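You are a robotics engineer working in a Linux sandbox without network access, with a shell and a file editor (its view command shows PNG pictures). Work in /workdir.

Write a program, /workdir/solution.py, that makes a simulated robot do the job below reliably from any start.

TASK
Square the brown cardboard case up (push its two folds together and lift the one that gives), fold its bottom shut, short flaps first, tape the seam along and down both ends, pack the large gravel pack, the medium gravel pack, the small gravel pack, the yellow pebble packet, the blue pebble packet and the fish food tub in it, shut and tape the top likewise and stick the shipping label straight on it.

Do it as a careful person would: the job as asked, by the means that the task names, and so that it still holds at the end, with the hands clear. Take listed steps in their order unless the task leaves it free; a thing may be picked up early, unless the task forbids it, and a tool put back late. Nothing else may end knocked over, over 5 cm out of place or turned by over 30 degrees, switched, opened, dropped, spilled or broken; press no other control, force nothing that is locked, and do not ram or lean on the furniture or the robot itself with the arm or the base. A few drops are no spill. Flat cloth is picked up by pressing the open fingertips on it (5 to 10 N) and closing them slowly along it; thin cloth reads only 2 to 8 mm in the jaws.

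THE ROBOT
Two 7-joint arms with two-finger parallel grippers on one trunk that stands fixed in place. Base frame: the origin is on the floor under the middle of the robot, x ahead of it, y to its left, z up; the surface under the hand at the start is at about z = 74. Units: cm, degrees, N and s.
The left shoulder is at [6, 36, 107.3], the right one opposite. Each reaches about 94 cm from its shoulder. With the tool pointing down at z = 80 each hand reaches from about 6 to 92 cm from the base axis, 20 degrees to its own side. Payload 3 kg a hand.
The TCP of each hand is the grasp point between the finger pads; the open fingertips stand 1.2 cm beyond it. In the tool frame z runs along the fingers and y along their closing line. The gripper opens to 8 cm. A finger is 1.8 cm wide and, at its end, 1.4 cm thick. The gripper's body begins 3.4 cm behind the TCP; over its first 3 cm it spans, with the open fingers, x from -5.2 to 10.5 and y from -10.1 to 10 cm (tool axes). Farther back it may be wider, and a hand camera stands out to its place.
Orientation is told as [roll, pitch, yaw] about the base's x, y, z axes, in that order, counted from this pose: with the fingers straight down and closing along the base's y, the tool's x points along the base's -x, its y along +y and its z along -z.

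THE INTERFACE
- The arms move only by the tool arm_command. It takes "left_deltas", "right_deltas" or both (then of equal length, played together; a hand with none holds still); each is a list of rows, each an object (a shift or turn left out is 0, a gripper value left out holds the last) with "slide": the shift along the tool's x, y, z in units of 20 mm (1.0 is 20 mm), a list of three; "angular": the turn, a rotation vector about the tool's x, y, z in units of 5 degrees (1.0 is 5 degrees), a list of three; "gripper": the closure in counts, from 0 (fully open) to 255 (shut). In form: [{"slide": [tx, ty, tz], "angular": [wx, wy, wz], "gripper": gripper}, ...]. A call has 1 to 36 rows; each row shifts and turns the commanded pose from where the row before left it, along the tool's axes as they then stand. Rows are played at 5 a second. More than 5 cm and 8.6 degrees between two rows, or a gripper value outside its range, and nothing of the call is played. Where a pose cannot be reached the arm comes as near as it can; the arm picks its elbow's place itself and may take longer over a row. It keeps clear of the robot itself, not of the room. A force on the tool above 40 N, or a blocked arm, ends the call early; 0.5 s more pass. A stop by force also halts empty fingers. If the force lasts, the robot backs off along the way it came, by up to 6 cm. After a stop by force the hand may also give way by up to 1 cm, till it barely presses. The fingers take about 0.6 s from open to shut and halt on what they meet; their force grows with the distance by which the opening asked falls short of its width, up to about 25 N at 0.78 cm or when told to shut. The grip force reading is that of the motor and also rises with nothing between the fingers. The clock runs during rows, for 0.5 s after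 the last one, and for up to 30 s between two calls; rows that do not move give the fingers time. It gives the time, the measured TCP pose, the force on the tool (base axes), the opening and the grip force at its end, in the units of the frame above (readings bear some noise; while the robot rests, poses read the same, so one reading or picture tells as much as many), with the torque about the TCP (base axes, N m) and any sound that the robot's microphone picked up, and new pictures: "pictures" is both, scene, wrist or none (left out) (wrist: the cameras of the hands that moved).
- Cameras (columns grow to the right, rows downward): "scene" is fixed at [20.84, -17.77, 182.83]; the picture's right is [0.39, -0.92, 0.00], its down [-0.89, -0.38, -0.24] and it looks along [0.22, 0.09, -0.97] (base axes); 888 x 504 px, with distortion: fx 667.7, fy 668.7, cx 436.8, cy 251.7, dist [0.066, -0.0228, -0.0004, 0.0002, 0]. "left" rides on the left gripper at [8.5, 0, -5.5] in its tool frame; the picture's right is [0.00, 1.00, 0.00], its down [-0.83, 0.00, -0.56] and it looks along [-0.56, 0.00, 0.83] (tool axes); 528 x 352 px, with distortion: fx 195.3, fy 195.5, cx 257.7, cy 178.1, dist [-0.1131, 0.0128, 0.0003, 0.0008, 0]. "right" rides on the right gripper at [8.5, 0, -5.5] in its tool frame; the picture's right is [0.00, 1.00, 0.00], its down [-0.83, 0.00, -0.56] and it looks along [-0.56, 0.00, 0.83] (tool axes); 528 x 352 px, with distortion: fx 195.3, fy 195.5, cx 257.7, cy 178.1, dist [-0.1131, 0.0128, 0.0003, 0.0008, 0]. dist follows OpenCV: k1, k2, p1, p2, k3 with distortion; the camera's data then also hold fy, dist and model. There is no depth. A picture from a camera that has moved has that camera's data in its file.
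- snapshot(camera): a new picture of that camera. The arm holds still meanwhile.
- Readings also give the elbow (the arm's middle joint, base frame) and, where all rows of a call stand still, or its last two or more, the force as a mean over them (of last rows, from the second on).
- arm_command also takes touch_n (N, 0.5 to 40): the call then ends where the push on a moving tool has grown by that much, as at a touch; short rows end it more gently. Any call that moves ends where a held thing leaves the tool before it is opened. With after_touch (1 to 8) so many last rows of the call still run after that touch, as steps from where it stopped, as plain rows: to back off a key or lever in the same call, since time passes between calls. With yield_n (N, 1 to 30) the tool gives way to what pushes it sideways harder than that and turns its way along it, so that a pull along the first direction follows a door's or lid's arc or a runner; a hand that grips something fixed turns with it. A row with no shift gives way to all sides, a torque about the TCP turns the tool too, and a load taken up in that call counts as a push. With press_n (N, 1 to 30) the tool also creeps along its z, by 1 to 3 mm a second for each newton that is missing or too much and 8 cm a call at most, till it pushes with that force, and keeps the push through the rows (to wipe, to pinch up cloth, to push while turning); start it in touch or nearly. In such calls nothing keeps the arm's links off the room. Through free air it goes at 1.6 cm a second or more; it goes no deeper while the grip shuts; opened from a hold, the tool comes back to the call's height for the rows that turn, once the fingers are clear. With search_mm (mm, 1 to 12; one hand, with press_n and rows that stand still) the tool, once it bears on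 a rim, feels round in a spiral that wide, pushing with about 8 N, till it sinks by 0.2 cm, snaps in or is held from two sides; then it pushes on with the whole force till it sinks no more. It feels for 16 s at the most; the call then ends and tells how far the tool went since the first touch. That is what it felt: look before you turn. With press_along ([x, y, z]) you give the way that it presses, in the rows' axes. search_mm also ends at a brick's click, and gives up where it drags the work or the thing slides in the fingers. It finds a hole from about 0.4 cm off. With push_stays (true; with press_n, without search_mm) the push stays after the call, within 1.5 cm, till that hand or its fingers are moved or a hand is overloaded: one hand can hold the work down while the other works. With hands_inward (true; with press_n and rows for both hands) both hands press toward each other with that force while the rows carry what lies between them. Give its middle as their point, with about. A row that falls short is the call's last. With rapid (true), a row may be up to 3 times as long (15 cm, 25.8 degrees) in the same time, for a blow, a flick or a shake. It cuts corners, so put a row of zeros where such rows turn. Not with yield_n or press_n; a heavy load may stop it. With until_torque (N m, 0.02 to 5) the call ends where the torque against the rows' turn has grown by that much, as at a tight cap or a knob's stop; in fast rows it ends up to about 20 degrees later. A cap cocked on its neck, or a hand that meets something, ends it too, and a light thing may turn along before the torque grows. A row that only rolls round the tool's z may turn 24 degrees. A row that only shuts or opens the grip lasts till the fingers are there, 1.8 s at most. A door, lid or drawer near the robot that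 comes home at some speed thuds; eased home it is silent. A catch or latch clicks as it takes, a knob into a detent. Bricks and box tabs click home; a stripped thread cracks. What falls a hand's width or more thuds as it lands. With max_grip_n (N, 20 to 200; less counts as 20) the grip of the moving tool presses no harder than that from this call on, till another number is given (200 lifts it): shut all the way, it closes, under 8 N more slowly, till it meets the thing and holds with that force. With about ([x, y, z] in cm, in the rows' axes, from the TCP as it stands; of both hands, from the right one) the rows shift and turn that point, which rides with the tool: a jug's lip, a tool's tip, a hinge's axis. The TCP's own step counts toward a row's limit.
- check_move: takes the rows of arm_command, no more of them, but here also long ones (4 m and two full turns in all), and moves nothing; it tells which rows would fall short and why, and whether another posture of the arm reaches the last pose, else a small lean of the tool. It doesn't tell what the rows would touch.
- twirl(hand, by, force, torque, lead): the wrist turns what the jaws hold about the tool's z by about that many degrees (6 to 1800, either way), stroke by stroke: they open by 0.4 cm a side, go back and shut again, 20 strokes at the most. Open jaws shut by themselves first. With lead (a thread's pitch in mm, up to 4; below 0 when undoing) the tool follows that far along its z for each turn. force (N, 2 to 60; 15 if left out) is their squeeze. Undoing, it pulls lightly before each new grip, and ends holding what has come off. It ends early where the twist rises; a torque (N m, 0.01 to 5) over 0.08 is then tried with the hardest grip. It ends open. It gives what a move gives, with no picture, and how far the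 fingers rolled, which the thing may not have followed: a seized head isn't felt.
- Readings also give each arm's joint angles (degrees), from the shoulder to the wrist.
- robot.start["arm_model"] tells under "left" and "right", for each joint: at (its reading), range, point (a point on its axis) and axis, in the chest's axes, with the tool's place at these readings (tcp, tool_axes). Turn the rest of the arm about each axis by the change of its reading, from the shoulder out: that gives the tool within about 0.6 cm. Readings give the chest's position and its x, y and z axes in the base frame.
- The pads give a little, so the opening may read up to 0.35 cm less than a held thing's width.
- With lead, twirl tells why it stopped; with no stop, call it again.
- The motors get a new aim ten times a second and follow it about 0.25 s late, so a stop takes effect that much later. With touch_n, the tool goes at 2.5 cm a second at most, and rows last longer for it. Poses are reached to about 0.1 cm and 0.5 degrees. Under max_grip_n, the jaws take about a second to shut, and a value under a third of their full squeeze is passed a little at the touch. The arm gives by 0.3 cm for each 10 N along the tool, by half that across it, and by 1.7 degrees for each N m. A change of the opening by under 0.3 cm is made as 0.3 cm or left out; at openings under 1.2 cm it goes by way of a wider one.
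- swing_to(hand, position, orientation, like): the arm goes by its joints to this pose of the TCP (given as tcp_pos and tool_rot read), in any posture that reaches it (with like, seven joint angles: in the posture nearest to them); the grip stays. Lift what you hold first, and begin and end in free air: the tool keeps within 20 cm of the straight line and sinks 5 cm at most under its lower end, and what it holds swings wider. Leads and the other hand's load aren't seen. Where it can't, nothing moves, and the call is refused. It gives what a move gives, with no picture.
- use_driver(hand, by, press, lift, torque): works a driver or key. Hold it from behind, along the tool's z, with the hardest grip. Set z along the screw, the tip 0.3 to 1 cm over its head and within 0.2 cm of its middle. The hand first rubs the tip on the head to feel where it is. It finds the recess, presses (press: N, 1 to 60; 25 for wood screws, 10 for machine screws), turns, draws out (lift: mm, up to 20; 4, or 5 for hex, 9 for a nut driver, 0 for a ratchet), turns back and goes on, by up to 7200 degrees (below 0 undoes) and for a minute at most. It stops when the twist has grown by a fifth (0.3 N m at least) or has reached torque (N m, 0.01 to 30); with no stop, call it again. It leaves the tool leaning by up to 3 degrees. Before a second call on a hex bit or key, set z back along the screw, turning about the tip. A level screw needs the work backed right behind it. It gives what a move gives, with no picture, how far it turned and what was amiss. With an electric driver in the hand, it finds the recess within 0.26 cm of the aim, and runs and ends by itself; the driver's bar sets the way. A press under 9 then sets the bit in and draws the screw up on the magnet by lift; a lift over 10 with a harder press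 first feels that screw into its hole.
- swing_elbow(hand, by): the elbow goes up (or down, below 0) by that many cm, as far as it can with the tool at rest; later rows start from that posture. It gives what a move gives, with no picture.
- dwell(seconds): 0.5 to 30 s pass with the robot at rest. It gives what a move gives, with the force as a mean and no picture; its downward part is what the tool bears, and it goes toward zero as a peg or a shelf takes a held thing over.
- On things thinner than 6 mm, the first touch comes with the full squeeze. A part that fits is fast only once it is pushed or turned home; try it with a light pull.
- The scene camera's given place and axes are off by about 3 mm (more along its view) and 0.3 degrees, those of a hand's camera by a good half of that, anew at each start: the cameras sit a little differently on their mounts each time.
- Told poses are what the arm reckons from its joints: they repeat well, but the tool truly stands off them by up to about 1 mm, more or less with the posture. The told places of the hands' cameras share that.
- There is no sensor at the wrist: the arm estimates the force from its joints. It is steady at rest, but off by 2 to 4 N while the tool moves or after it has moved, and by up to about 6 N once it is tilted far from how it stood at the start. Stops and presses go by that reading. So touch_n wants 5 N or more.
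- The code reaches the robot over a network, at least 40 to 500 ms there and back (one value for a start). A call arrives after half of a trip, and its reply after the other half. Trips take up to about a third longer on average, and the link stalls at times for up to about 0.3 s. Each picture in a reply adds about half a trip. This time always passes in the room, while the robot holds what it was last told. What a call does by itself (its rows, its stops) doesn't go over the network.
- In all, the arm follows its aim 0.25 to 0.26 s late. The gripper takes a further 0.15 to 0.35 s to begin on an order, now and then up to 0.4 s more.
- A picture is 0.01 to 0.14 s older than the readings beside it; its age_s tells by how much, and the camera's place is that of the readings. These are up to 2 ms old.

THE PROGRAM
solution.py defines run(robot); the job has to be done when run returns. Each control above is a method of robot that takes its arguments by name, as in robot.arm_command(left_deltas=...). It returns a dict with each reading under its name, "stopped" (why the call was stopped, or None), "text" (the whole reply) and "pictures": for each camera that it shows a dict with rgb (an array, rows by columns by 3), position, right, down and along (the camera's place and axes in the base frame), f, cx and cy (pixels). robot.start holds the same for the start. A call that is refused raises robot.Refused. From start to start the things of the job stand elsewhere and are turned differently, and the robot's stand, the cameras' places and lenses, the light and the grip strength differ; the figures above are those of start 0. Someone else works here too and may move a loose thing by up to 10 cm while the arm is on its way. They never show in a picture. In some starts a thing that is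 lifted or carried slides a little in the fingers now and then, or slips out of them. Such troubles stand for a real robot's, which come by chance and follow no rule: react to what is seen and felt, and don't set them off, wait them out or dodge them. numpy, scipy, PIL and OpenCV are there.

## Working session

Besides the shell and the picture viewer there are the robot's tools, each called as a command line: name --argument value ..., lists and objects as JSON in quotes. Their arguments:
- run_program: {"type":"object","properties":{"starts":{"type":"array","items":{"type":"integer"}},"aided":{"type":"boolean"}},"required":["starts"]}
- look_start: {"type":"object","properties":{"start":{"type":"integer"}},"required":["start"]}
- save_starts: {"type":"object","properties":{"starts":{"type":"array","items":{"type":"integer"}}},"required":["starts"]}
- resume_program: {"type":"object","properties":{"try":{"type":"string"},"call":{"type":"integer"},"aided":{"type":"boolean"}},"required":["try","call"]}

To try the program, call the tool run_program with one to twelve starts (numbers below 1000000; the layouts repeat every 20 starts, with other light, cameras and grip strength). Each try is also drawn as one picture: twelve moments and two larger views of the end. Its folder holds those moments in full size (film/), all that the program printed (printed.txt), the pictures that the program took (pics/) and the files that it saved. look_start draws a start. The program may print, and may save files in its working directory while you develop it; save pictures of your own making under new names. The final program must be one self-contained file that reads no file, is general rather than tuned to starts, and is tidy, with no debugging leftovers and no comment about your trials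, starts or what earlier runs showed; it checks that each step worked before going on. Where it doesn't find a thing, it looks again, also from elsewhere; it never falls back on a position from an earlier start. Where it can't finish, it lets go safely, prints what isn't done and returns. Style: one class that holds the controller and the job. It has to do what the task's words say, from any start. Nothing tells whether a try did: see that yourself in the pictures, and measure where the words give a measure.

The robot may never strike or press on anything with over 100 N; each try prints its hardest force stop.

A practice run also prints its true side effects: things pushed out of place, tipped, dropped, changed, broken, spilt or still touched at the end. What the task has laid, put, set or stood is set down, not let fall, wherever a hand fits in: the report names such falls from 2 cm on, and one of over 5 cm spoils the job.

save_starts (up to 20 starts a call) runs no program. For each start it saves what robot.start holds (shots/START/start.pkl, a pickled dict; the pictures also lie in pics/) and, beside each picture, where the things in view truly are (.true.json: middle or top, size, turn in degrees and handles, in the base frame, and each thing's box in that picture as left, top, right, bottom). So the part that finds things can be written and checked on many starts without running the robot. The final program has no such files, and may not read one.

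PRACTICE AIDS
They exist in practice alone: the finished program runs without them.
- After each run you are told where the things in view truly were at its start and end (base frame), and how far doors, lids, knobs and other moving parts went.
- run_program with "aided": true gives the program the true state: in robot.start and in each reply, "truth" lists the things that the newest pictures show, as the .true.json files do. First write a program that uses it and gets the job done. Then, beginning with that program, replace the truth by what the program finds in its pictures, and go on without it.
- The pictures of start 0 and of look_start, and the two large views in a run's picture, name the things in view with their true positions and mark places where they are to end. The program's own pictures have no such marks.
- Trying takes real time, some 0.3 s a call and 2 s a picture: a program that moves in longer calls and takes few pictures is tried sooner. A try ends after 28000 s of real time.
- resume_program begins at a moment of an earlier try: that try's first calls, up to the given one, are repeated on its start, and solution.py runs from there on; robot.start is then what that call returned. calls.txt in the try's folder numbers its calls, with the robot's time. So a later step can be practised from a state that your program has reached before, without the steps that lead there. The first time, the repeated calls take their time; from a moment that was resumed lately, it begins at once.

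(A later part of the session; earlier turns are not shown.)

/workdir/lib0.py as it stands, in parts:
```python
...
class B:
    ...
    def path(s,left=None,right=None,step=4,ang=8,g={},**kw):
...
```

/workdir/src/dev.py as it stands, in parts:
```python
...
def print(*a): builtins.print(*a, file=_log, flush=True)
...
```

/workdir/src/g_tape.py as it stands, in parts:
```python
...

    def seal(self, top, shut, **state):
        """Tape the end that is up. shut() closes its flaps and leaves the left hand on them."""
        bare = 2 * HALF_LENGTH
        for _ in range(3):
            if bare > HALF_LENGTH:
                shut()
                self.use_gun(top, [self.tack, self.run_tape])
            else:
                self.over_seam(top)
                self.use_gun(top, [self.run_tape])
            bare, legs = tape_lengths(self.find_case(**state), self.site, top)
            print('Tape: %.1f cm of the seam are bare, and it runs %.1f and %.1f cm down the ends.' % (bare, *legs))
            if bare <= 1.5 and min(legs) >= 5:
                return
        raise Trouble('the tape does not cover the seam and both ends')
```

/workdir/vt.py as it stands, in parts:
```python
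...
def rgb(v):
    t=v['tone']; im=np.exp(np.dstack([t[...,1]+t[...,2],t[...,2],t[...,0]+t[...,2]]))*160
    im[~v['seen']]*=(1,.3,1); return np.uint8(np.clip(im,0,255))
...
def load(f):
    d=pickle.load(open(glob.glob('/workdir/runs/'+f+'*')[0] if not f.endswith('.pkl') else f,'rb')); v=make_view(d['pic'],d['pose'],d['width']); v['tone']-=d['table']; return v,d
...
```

```bash
cd /workdir; cat src/h_pack.py src/i_label.py src/j_job.py src/dev.py src/xall.py src/x11.py; cat tmp/t6.py; cat vt.py; cat lg.sh pv.py
```

```text
    # ---- packing ----

    @staticmethod
    def on_goods(name, site, above=0.0):
        """The grasp of one of the goods: by its sides, near its top and clear of the tray's rim."""
        size, _, pitch = GOODS[name][:3]
        site = site[0], site[1], wrap(site[2] - 70, 180) + 70 if size[0] > size[1] else 45
        z = max(TRAY_FLOOR + size[2] - 0.5, 2.7 + 0.9 * sin(pitch))
        return tool_at(site, (0, 0, z + above), ry(-pitch) @ rz(180) @ DOWN)

    def find_goods(self, name):
        """Bring the open hand over one of the goods, looking again from there and, if it is gone, all round."""
        case = placed(self.site, case_shape(**self.case))
        lookouts = [(self.edge + 16, y) for y in (18, 0, -20, -45)]
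        for _ in range(8):
            before = self.goods.pop(name, None)
            if before is not None:
                self.go('left', self.on_goods(name, before, 22), self.on_goods(name, before, 14), grip=OPEN, step=3)
            elif lookouts:
                self.shift('left', 0, 0, TABLE + 34 - self.aim['left'][0][2])
                self.go('left', (vec(*lookouts.pop(0), TABLE + 34), ry(-15) @ rz(180) @ DOWN), grip=OPEN)
            found = self.spot_goods(self.look('left')[0], [name], case)
            self.goods.update(found)
            if found and before is not None and np.linalg.norm(found[name][:2] - before[:2]) < 2.5:
                return
        raise Trouble('the %s was not found' % name)

    def pick(self, name):
        site, width = self.goods[name], GOODS[name][0][1]
        self.go('left', self.on_goods(name, site, 4), grip=closure(width + 1.8), step=2)
        if self.go('left', self.on_goods(name, site), step=0.5, touch_n=10):
            raise Trouble('the fingers came down on something')
        if abs(self.grip('left', SHUT) - width + 0.1) > 0.5:
            raise Trouble('the %s is not in the fingers' % name)
        self.go('left', self.on_goods(name, site, 3), step=1)
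        self.go('left', self.on_goods(name, site, 20), step=3)

    def place(self, name):
        """Set the held thing down in the case. To reach the ends the hand tilts its fingers outward."""
        size, _, pitch, roll, spot = GOODS[name]

        def inside(z):
            return tool_at(self.site, (spot[0], spot[1], z), rx(roll) @ ry(-pitch) @ rz(180) @ DOWN)

        self.go('left', inside(25), step=3, turn=6)
        self.go('left', inside(spot[2] + 4), step=2.5)
        self.go('left', inside(spot[2]), step=0.4, touch_n=12)
        self.grip('left', closure(size[1] + 0.9))
        p, rot = self.aim['left']
        self.go('left', (p - 2.5 * rot[:, 2], rot), step=0.8)
        self.go('left', inside(25), step=3)

    def pack(self, name):
        def once():
            self.find_goods(name)
            self.pick(name)
            self.place(name)

        self.retry(once, 5, lambda: self.back_out('left'))
        del self.goods[name]

    # ---- labelling ----

    @staticmethod
    def at_label(label, along, up):
        """The slanted hand, placed from the free end of the label on its feeder."""
        return tool_at(label, (along - LABEL[0] / 2, 0, FEEDER_TOP + up), ry(-45) @ rz(-90) @ DOWN)

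    def take_label(self, label):
        """Pinch the end of the label that overhangs its feeder, and peel the label off."""
        def pinch(along, up):
            return self.at_label(label, along, up)

        self.go('right', pinch(-3, 1.9), grip=closure(4))
        if self.go('right', pinch(1.5, 1.9), step=0.5, touch_n=12):
            raise Trouble('the fingers met the label feeder')
        self.grip('right', SHUT)
        self.go('right', pinch(1.9, 3), pinch(2.5, 5), pinch(2.5, 9), pinch(-4, 14), step=0.8)

    def lay_label(self, site, top):
        """Lay the label on the near half of the top, free end first, and press it on."""
        def lay(y, z, slope):
            return tool_at(site, (-4.15, y, top + z), rx(90 - slope) @ DOWN)

        def dab(y, z):
            return tool_at(site, (-4.15, y, top + z + TIP), rz(90) @ DOWN)

        self.go('right', lay(-1.5, 16, 45), lay(-1.5, 9, 45), step=2.5)
        self.go('right', lay(-1.5, 7, 45), lay(-2.1, 6, 48), lay(-2.7, 4.5, 53), lay(-3.1, 3.3, 60), step=0.5, turn=3)
        self.go('right', lay(-3.1, 2, 60), step=0.1, touch_n=6)
        z = local(site, self.aim['right'][0])[2] - top
        for opening in (1, 2, 4):
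            self.go('right', lay(-3.1, z + opening / 4, 60), grip=closure(opening))
        self.go('right', lay(-7, z + 2.2, 60), step=0.4)
        self.go('right', lay(-8, z + 6, 60), dab(4, 6), grip=closure(2.5), step=2)
        for y in (4, 2, 0, -2, -4):
            self.go('right', dab(y, 1), step=1)
            self.go('right', dab(y, -0.3), step=0.25)
            self.go('right', dab(y, 1), step=0.5)
        self.go('right', dab(-4, 14))

    # ---- the job ----

    def tray_edge(self):
        """How far to the right the tray may reach."""
        return min(placed(site, goods_shape(name))[0][:, 1].min() for name, site in self.goods.items()) - 2.2

    def bench_place(self):
        """Where both hands reach all of the case, clear of the tray and the label feeder."""
        x = np.clip(self.edge + 19, 46, 52.8)
        return x, min(-21, self.tray_edge() - 25, self.label[1] + 24 if self.label[0] < x + 22 else 0), 0

    def do_square(self):
        def once():
            self.find_flat()
            gap = self.tray_edge() - max(world(self.site, (x, 0, 0))[1] for x in (-6, 6))
            if gap < 2.5:
                self.drag_flat(self.site, 3.5 - gap)
                self.find_flat()
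            goal = np.clip(self.edge + 19.5, 43, 55), min(self.site[1] - 10, -14), 0
            self.square_up(self.site, goal)
            self.site = goal[0], goal[1] - 12, 0

        self.survey()
        self.bench = self.bench_place()
        self.retry(once, 4, lambda: self.back_out('left', 'right'))
        self.find_case(turns=1)

    def turn_to(self, turns):
        while self.case['turns'] != turns:
            now = self.case['turns']
            spot, slant, tilt = {1: ((0, 4), 55, 30 + 15 * ramp(self.site[0], 43, 50)),
                                 2: ((-4, 1), 55, 45), 3: ((-3.5, 5.2), 48, 45)}[now]
            self.roll(self.site, MIDDLE[now], self.bench, MIDDLE[(now + 1) % 4], spot, slant, tilt)
            self.site = self.bench
            self.find_case(turns=(now + 1) % 4)

    def do_bottom(self):
        top = MIDDLE[2] + 5.15
        self.turn_to(2)
        self.fold_short_flaps(self.site, top)
        self.fold_long_flaps(self.site, top)
        self.shift('left', -3, 25, 6)
        self.find_case(bottom=(90, 53))
        self.seal(top, lambda: self.hold_seam(top), bottom=(90, 90))

    def do_pack(self):
        self.turn_to(0)
        self.flare_flaps(self.site, HEIGHT)
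        self.shift('left', -3, 25, 6)
        self.find_case(top=(-57, -57))
        self.home('right')
        self.swing('left', (vec(self.edge + 18, self.site[1] + 38, 105), rz(180) @ DOWN), [-10, 10, 0, 120, 0, 60, -150])
        for name in GOODS:
            self.pack(name)
        self.find_case()

    def do_top(self):
        self.seal(HEIGHT, lambda: self.shut_top(self.site, HEIGHT), top=(90, 90))

    def do_label(self):
        self.home('left')
        self.find_label()
        self.swing('right', self.at_label(self.label, -4, 15), [-34, 26, 35, 123, 40, -13, 38])
        self.take_label(self.label)
        self.lay_label(self.site, HEIGHT)
        self.find_case()
        self.home()

import sys, pickle, os, builtins
_log = open('log.txt', 'w')
def print(*a): builtins.print(*a, file=_log, flush=True)
np.set_printoptions(precision=2, suppress=True, linewidth=200)
def short(n):
    for a, b in (('brown cardboard case ', ''), ('brown cardboard ', ''), (' flap', ''), ('bottom', 'B'), ('top', 'T'), (' wall', 'W'), ('front', 'f'), ('back', 'b'), ('left', 'l'), ('right', 'r'), (' gravel pack', ''), (' pebble packet', ''), ('fish food ', ''), ('blue tape ', ''), ('shipping ', ''), ('order ', ''), (' ', '')): n = n.replace(a, b)
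    return n
def f1(v): return '(' + ' '.join('%.1f' % x for x in v) + ')'
def f0(v): return '(' + ' '.join('%.0f' % (x + 0.0) for x in v).replace('-0', '0') + ')'
class Dev(Packer):
    verbose = False
    fmt = '%s=%.0f'
    show = ()
    def T(self, o=None): return {short(t['name']): t for t in (o or self.reply).get('truth') or []}
    def state(self, T):
        s = ' '.join(self.fmt % (k, t['now']) for k, t in sorted(T.items()) if 'now' in t and abs(t['now']) > 0.6 and not (k == 'bW' and ('lW' in T or 'rW' in T)) and not (k == 'rW' and 'lW' in T))
        if 'gun' in T and 1.5 < self.width('right') < 3:
            p, R = self.pose('right'); s += ' gun' + f1(ry(-21) @ DOWN @ R.T @ (vec(*T['gun']['centre']) - p)) + 't%s' % T['gun'].get('tilt')
        for k in self.show:
            if k in T: s += ' %s%s y%.0f t%s' % (k, f1(T[k].get('centre') or T[k]['top']), T[k]['yaw'], T[k].get('tilt'))
        return s
    def where(self):
        f = sys._getframe(2)
        while f.f_code.co_name in ('go', 'both', 'shift', 'move', 'grip', 'swing', 'wait'): f = f.f_back
        return '%s:%d' % (f.f_code.co_name[:9], f.f_lineno)
    def note(self, hands, extra=''):
        if not self.verbose or self.where() == getattr(self, 'quiet', None): return
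        o = self.reply
        heard = [l for l in o['text'].split('\n') if l.startswith('heard')]
        print(self.where(), *['%s%s F%s' % (h[0].upper(), f1(o[h + '_tcp_pos']), f0(o[h + '_contact_force'])) + (' w%.2f' % o[h + '_width'] if 0.05 < o[h + '_width'] < 7.9 else '') for h in hands], self.state(self.T()), extra, *heard)
    def move(self, ways, *a, **k):
        try: r = super().move(ways, *a, **k)
        except Trouble as e:
            v, self.verbose = self.verbose, True
            self.note(('left', 'right'), 'c%d TROUBLE ' % self.robot.n + str(e)[:150]); self.verbose = v
            print('    q', f0(self.reply['left_joint angles']), f0(self.reply['right_joint angles']), [l[:200] for l in self.reply['text'].split('\n') if l.startswith(('note', 'short', 'the'))])
            raise
        self.note(ways, 'touch' if r else ''); return r
    def grip(self, hand, *a, **k):
        r = super().grip(hand, *a, **k); self.note((hand,)); return r
    nlook = 0
    def picture(self, hand):
        self.shot = self.robot.snapshot(camera=hand); return self.shot['pictures'][hand]
    def look(self, *hands):
        views = []; self.seenT = {}
        for hand in hands:
            v = super().look(hand)[0]; views.append(v); self.seenT.update(self.T(self.shot)); self.nlook += 1
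            f = sys._getframe(1); f = f.f_back.f_back if f.f_code.co_name == 'find' else f
            pickle.dump(dict(pic=self.shot['pictures'][hand], pose=self.pose(hand), width=self.width(hand), table=self.table[hand], truth=self.T(self.shot), hand=hand, site=self.site, case=dict(self.case), gun=self.gun, label=self.label, edge=self.edge), open('v%02d_%s_%s.pkl' % (self.nlook, f.f_code.co_name, hand), 'wb'))
        return views
    def true_site(self, what):
        T = self.seenT
        try:
            if what == 'flat case': return self.true_flat(T)
            if what == 'tape gun': return (*T['gun']['centre'][:2], T['gun']['yaw'])
            if what == 'label': return (*T['label']['centre'][:2], T['label']['yaw'] + 90)
            if what == 'case':
                l, r = vec(*T['lW']['centre']), vec(*T['rW']['centre']); d = l - r
                return (*((l + r) / 2)[:2], math.degrees(math.atan2(-d[0], d[1])))
            t = T[short(what)]; return (*t['centre'][:2], t['yaw'])
        except KeyError: return (np.nan,) * 3
    def err(self, what, site):
        e = vec(*site) - self.true_site(what); e[2] = wrap(e[2], 180); return f1(e)
    def find(self, what, hands, colour, shape, *a):
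        site, views = super().find(what, hands, colour, shape, *a)
        print('c%d %s%s err%s q%.2f' % (self.robot.n, what, f1(site), self.err(what, site), match(weigh(views, colour), shape(site))), self.state(self.seenT) if what == 'case' else '')
        return site, views
    def survey(self):
        super().survey(); l = self.true_site('label')
        print('survey edge %.1f (%.1f)' % (self.edge, l[0] - 37.7), 'flat', self.err('flat case', self.site), 'gun', self.err('tape gun', self.gun), 'label', self.err('label', self.label), *[self.err(n, s) for n, s in self.goods.items()], 'bench', f1(self.bench_place()))
    def find_goods(self, name):
        super().find_goods(name); self.said = '%s err%s' % (short(name), self.err(name, self.goods[name]))
    def place(self, name):
        super().place(name); t = self.T().get(short(name))
        print(self.said, t and 'in%s t%s' % (f1(local(self.site, t['centre'])), t['tilt']))
    def check_gun(self):
        try: super().check_gun()
        except Trouble: print('   slid', self.state(self.seenT)); raise
    def truth(self, name=None, cams=('scene', 'left', 'right')):
        T = {}; ims = []
        for c in cams:
            o = self.robot.snapshot(camera=c); p = o['pictures'][c]; T.update(self.T(o))
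            ims.append(cv2.resize(p['rgb'], (620, 352), interpolation=cv2.INTER_AREA) if c == 'scene' else p['rgb'])
            if name: pickle.dump((p, o.get('truth')), open(name + '_' + c + '.pkl', 'wb'))
        if name: cv2.imwrite(name + '.png', np.hstack(ims)[:, :, ::-1])
        print('  truth', name, 't=%.0f' % self.reply['clock'], self.state(T))
        return T
    def true_flat(self, T):
        t = T['inside']; yaw = wrap(t['yaw'] + 90); c = vec(*t['top'][:2], 0) + rz(yaw) @ vec(4.5, 12, 0)
        return c[0], c[1], yaw
class Count:
    def __init__(self, robot): self.r, self.n, self.start, self.Refused = robot, 0, robot.start, robot.Refused
    def __getattr__(self, name):
        def call(**k):
            self.n += 1; return getattr(self.r, name)(**k)
        return call
def run(robot):
    b = Dev(Count(robot))
    try: main(b)
    except Trouble as e:
        import traceback; print('ABORT', e, [f.name + ':%d' % f.lineno for f in traceback.extract_tb(e.__traceback__)[2:-2]]); b.truth('abort')
    except Exception:
        import traceback; print(traceback.format_exc()[-900:])
def camframe(target, eye, up=(0, 0, 1)):
    al = unit(vec(*target) - vec(*eye)); right = unit(np.cross(al, up)); down = np.cross(al, right)
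    Ct = np.column_stack([[0, 1, 0], [-0.83, 0, -0.56], [-0.56, 0, 0.83]]); u, _, vt = np.linalg.svd(Ct)
    R = np.column_stack([right, down, al]) @ (u @ vt).T
    return vec(*eye) - R @ vec(8.5, 0, -5.5), R
def mk(site, top):
    def roller(y, z, slope):
        gun = np.column_stack([(0, cos(slope), -sin(slope)), (0, sin(slope), cos(slope)), (1, 0, 0)])
        return tool_at(site, vec(0, y, top + z + 0.25) + gun @ vec(-18.9, 3.35, 0), gun @ ry(-21) @ DOWN)
    return roller
def wallpic(b, hand, site, top, name, side=1):
    p = b.robot.snapshot(camera=hand)['pictures'][hand]
    A, B = np.meshgrid(np.arange(-9, 9, .05), np.arange(2, -11, -.05))
    X = np.stack([A, np.full_like(A, side * 12.3), B + top], -1) @ rz(site[2]).T + vec(site[0], site[1], TABLE)
    C = np.column_stack([p['right'], p['down'], p['along']]); Y = (X.reshape(-1, 3) - p['position']) @ C
    uv = cv2.projectPoints(Y, np.zeros(3), np.zeros(3), np.array([[p['f'], 0, p['cx']], [0, p['fy'], p['cy']], [0, 0, 1.]]), np.array(p['dist']))[0].reshape(A.shape + (2,)).astype(np.float32)
    im = cv2.remap(p['rgb'], uv[..., 0], uv[..., 1], cv2.INTER_CUBIC)[:, :, ::-1].copy()
    for k in range(0, 11): cv2.line(im, (0, 40 + 20 * k), (12, 40 + 20 * k), (0, 255, 0), 1)
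    cv2.imwrite(name + '.png', im)
def walls(b, site, top, name):
    for hand, s in SIDES:
        b.swing(hand, tool_at(site, (0, s * 20, top + 5), rz(-90 * s) @ DOWN)); b.grip(hand, OPEN)
        wallpic(b, hand, site, top, name + hand, s)
def inside(b, *cams):
    T = b.truth(None, cams or ('scene', 'right', 'left'))
    if 'lW' in T and 'rW' in T:
        l, r = vec(*T['lW']['centre']), vec(*T['rW']['centre']); d = l - r
        return (*((l + r) / 2)[:2], math.degrees(math.atan2(-d[0], d[1])))
    t = T['inside']; return (*t['top'][:2], wrap(t['yaw'] + 90))
def main(b):
    b.do_square(); b.do_bottom(); b.do_pack(); b.truth('packed'); b.do_top(); b.do_label(); t = b.seenT.get('label')
    print('label', t and (f1(local(b.site, t['centre'])), t['yaw'] - b.site[2], t['tilt'])); b.truth('end')
def main(b):
    b.verbose = True
    d = pickle.load(open('/workdir/runs/071_start5/v11_find_right.pkl', 'rb'))
    b.table = {h: pickle.load(open('/workdir/runs/071_start5/v%s.pkl' % n, 'rb'))['table'] for h, n in (('left', '01_survey_left'), ('right', '02_survey_right'))}
    b.site, b.case, b.gun, b.label, b.edge = d['site'], d['case'], d['gun'], d['label'], d['edge']
    b.verbose = False
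    b.hold_seam(18.15); b.find_gun(); place = b.gun; b.take_gun(); b.verbose = True
    b.tack(18.15); b.run_tape(18.15); print([k for k in b.reply if not k.startswith(('left', 'right'))])
    b.return_gun(place); b.verbose = False
    print(tape_lengths(b.find_case(bottom=(90, 90)), b.site, 18.15))
import sys; sys.path.insert(0,'/workdir')
from vt import *
exec(open('/workdir/src/b_ctrl.py').read()+open('/workdir/src/c_look.py').read())
def short(n):
    for a in (' gravel pack',' pebble packet','fish food '): n=n.replace(a,'')
    return n
ims=[]
for f in sys.argv[1:]:
  for ff in sorted(glob.glob('/workdir/runs/'+f)):
    v,d=load(ff); b=Packer.__new__(Packer); b.edge=d['edge'] or 24; b.gun=d['gun'] if d['gun'] is not None else (60,-70,0); b.label=d['label'] if d['label'] is not None else (70,-50,0)
    case=placed(d['site'],case_shape(**d['case'])) if d['site'] is not None else []
    t0=time.time(); g=b.spot_goods(v,list(GOODS),case); im=rgb(v); s=''
    for n,site in g.items():
        draw(im,v,placed(site,goods_shape(n))); t=d['truth'].get(short(n))
        if t: e=site-(*t['centre'][:2],t['yaw']); e[2]=wrap(e[2],180); s+=' %s %.1f %.1f %.0f'%(short(n)[:3],*e)
    print(ff[14:32],s,'%.1fs'%(time.time()-t0))
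    ev=np.uint8(127+127*np.dstack([blue(v['tone']),yellow(v['tone']),dark(v['tone'])]))
    ims.append(np.hstack([im,ev])[:330,:])
cv2.imwrite('tmp/a.png',np.vstack(ims[:3]))
import sys,glob,pickle,json,time
exec(open('/workdir/src/a_head.py').read()+open('/workdir/src/ab_see.py').read())
np.set_printoptions(precision=2,suppress=True,linewidth=200)
def start_views(n):
    d=pickle.load(open('/workdir/shots/%d/start.pkl'%n,'rb')); T={}; V={}
    for f in glob.glob('/workdir/shots/%d/pics/*.true.json'%n):
        for t in json.load(open(f))['things']: T[t['name']]=t
    for h in ('left','right'):
        pose=(vec(*d[h+'_tcp_pos']),Rotation.from_euler('xyz',d[h+'_tool_rot'],degrees=True).as_matrix()@DOWN)
        v=make_view(d['pictures'][h],pose,8); v['tone']-=table_tone(v); V[h]=v
    return V,T
def rgb(v):
    t=v['tone']; im=np.exp(np.dstack([t[...,1]+t[...,2],t[...,2],t[...,0]+t[...,2]]))*160
    im[~v['seen']]*=(1,.3,1); return np.uint8(np.clip(im,0,255))
def draw(im,v,shape,c=(0,255,0)):
    parts,holes=shape if isinstance(shape,tuple) else (shape,())
    cv2.drawContours(im,cv2.findContours(outline(v,parts,holes),cv2.RETR_LIST,cv2.CHAIN_APPROX_NONE)[0],-1,c,1); return im
def load(f):
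    d=pickle.load(open(glob.glob('/workdir/runs/'+f+'*')[0] if not f.endswith('.pkl') else f,'rb')); v=make_view(d['pic'],d['pose'],d['width']); v['tone']-=d['table']; return v,d
def unfold(v,site,top,s):
    ys=np.arange(-20,20,0.1); xs=np.arange(-9,9,0.1); X,Y=np.meshgrid(xs,ys,indexing='ij')
    P=np.dstack([X,np.clip(Y,-12.3,12.3),top-np.maximum(abs(Y)-12.3,0)]); t=sample(v,v['tone'],placed(site,[P])[0]); t[:,s*ys<-12.3]=np.nan
    return t
def toim(t):
    t=np.nan_to_num(t,nan=-3); return np.uint8(np.clip(np.exp(np.dstack([t[...,1]+t[...,2],t[...,2],t[...,0]+t[...,2]]))*190,0,255))
#!/bin/bash
# lg.sh nruns nlines width [grep]
for d in $(ls -d /workdir/runs/* | sort | tail -${1:-1}); do echo "== $(basename $d)"; grep -E "${4:-.}" $d/log.txt | tail -${2:-60} | sed -E "s/ tNone//; s/[bflr]B=(8[89]|9[0-4]) //g; s/[lrb]W=(8[7-9]|9[0-3]) //g; s/[bflr]T=-?[12] //g" | cut -c1-${3:-200}; tail -4 $d/printed.txt 2>/dev/null | cut -c1-200; done
#!/usr/bin/env python3
# pv.py cols scale file.pkl|png ... -> tmp/a.png
import sys, pickle, cv2, numpy as np, glob, os
if os.path.exists('tmp/a.png'): os.remove('tmp/a.png')
cols, sc = int(sys.argv[1]), float(sys.argv[2]); ims = []
for pat in sys.argv[3:]:
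    for f in sorted(glob.glob(pat)):
        if f.endswith('.pkl'):
            d = pickle.load(open(f, 'rb')); im = (d['pic'] if isinstance(d, dict) else d[0])['rgb'][:, :, ::-1].copy()
        else: im = cv2.imread(f)
        im = cv2.resize(im, None, fx=sc, fy=sc, interpolation=cv2.INTER_CUBIC if sc > 1 else cv2.INTER_AREA)
        cv2.putText(im, '/'.join(f.split('/')[-2:])[:40], (2, 12), 0, 0.4, (0, 255, 255), 1); ims.append(im)
h, w = max(i.shape[0] for i in ims), max(i.shape[1] for i in ims)
out = np.zeros((h * -(-len(ims) // cols), w * cols, 3), np.uint8)
for k, im in enumerate(ims): out[k // cols * h:k // cols * h + im.shape[0], k % cols * w:k % cols * w + im.shape[1]] = im
cv2.imwrite('tmp/a.png', out)
```

```bash
cd /workdir; sed -i 's/def seal(self, top, shut, \*\*state):/def seal(self, top, shut, state):/; ' src/g_tape.py; sed -i "s/self.seal(top, lambda: self.hold_seam(top), bottom=(90, 90))/self.seal(top, lambda: self.hold_seam(top), {'bottom': (90, 90)})/; s/self.seal(HEIGHT, lambda: self.shut_top(self.site, HEIGHT), top=(90, 90))/self.seal(HEIGHT, lambda: self.shut_top(self.site, HEIGHT), {'top': (90, 90)})/" src/j_job.py; ls runs | tail -14; ls runs/077_start8 | head -60; ls runs/077_start15 | grep -c goods; ls runs/077_start5 | grep goods; python3 - <<'E'
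import json,glob
for n in range(20):
    T={}
    for f in glob.glob('/workdir/shots/%d/pics/*.true.json'%n):
        for t in json.load(open(f))['things']: T[t['name']]=t
    if n==0: print(list(T))
    s=''
    for k,t in T.items():
        if any(w in k for w in ('gravel','pebble','tub','tray')):
            c=t.get('centre') or t['top']; s+=' %s(%.0f %.0f|%.0f)'%(k[:3],c[0],c[1],t['yaw'])
    print(n,s)
E
```

```text
071_start15
071_start5
072_start5
073_start5
074_start5
075_start10
075_start25
075_start5
075_start7
076_start5
077_start1
077_start15
077_start5
077_start8
abort.png
abort_left.pkl
abort_right.pkl
abort_scene.pkl
calls.txt
film
film.png
log.txt
pics
printed.txt
solution.py
v01_survey_left.pkl
v02_survey_right.pkl
v03_find_flat_left.pkl
v04_find_flat_right.pkl
v05_find_case_left.pkl
v06_find_case_right.pkl
v07_find_case_left.pkl
v08_find_case_right.pkl
v09_find_case_left.pkl
v10_find_case_right.pkl
v11_find_gun_right.pkl
v12_check_gun_right.pkl
v13_check_gun_right.pkl
v14_return_gun_right.pkl
v15_find_case_left.pkl
v16_find_case_right.pkl
v17_find_gun_right.pkl
v18_check_gun_right.pkl
v19_check_gun_right.pkl
v20_return_gun_right.pkl
v21_find_case_left.pkl
v22_find_case_right.pkl
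v23_find_case_left.pkl
v24_find_case_right.pkl
v25_find_case_left.pkl
v26_find_case_right.pkl
v27_find_case_left.pkl
v28_find_case_right.pkl
v29_find_case_left.pkl
v30_find_case_right.pkl
v31_find_goods_left.pkl
v32_find_goods_left.pkl
v33_find_goods_left.pkl
v34_find_goods_left.pkl
v35_find_goods_left.pkl
v36_find_goods_left.pkl
v37_find_goods_left.pkl
22
v31_find_goods_left.pkl
v32_find_goods_left.pkl
v33_find_goods_left.pkl
v34_find_goods_left.pkl
v35_find_goods_left.pkl
v36_find_goods_left.pkl
v37_find_goods_left.pkl
v38_find_goods_left.pkl
['large gravel pack', 'brown cardboard case inside', 'medium gravel pack', 'small gravel pack', 'yellow pebble packet', 'blue pebble packet', 'fish food tub', 'shipping label', 'brown cardboard case back wall', 'brown cardboard case back bottom flap', 'brown cardboard case back top flap', 'order tray', 'brown cardboard case front bottom flap', 'brown cardboard case front top flap', 'brown cardboard case left bottom flap', 'brown cardboard case left wall']
0  lar(38 2|-92) med(46 2|-89) sma(54 2|-86) yel(38 13|-88) blu(46 13|-93) fis(54 13|-90) ord(46 6|-90)
1  lar(47 15|4) med(46 23|7) sma(45 32|10) yel(36 14|8) blu(36 22|3) fis(35 30|6) ord(42 23|6) pin(71 28|0)
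2  lar(58 32|89) med(49 32|92) sma(41 32|95) yel(58 21|93) blu(50 21|88) fis(41 21|91) ord(50 27|91)
3  lar(38 21|-180) med(39 12|-177) sma(39 4|-174) yel(49 21|-176) blu(49 13|179) fis(50 5|-178) ord(43 13|-178)
4  lar(42 14|-95) med(50 13|-92) sma(58 13|-89) yel(42 24|-91) blu(51 24|-96) fis(59 23|-93) ord(50 18|-93)
5  lar(45 8|-91) med(54 8|-88) sma(62 8|-85) yel(45 19|-87) blu(54 19|-92) fis(62 19|-89) ord(54 13|-89)
6  lar(63 15|2) med(63 23|5) sma(62 31|8) yel(53 14|6) blu(52 22|1) fis(51 31|4) ord(58 23|4)
7  lar(36 12|-91) med(45 13|-88) sma(53 13|-85) yel(36 23|-86) blu(44 23|-91) fis(53 24|-88) ord(45 17|-88) pin(76 33|0)
8  lar(51 24|-96) med(60 24|-93) sma(68 23|-90) yel(52 35|-92) blu(60 34|-97) fis(68 34|-94) ord(60 28|-94)
9  lar(53 12|-92) med(61 12|-89) sma(69 12|-86) yel(53 23|-88) blu(61 23|-93) fis(69 23|-90) ord(61 16|-90)
10  lar(38 12|-92) med(46 12|-89) sma(54 12|-86) yel(38 23|-88) blu(46 23|-93) fis(54 23|-90) pin(76 33|0) ord(46 16|-90)
11  lar(35 21|-92) med(43 21|-89) sma(52 21|-86) yel(35 31|-88) blu(43 31|-93) fis(52 31|-90) ord(43 25|-90) pin(76 33|0)
12  lar(31 15|-92) med(39 15|-89) sma(48 15|-86) yel(31 26|-88) blu(39 26|-93) fis(48 26|-90)
13  lar(41 15|-96) med(49 14|-93) sma(57 14|-90) yel(41 26|-92) blu(50 25|-97) fis(58 24|-94) ord(49 19|-94)
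14  lar(31 13|-93) med(40 13|-90) sma(48 13|-87) yel(32 24|-89) blu(40 24|-94) fis(48 24|-91)
15  lar(33 2|-92) med(41 2|-89) sma(49 2|-86) yel(33 13|-88) blu(41 13|-93) fis(49 13|-90)
16  lar(43 14|-91) med(51 14|-88) sma(59 14|-85) yel(43 25|-87) blu(51 25|-92) fis(59 25|-89) ord(51 19|-89)
17  lar(33 12|-92) med(41 12|-89) sma(49 12|-86) yel(33 23|-88) blu(41 23|-93) fis(49 23|-90) pin(71 33|0) ord(41 16|-90)
18  lar(33 12|-92) med(41 12|-89) sma(49 12|-86) yel(33 23|-88) blu(41 23|-93) fis(49 23|-90) ord(41 16|-90) pin(71 33|0)
19  lar(33 12|-92) med(41 12|-89) sma(49 12|-86) yel(33 23|-88) blu(41 23|-93) fis(49 23|-90) pin(71 33|0)
```

```bash
cd /workdir; cat > tmp/t7.py <<'E'
import sys; sys.path.insert(0,'/workdir')
from vt import *
ims=[]
for f in sys.argv[1:]:
  for ff in sorted(glob.glob('/workdir/runs/'+f)):
    v,d=load(ff); im=rgb(v); t=v['tone']
    g=np.uint8(np.clip(255+t[...,2]*100,0,255))
    ims.append(np.hstack([im[40:360,100:620],np.dstack([g]*3)[40:360,100:620]]))
cv2.imwrite('tmp/a.png',np.vstack(ims[:4]))
E
python3 tmp/t7.py '077_start8/v3[13]*' '077_start15/v3[13]*'
```

```text
(no output)
```

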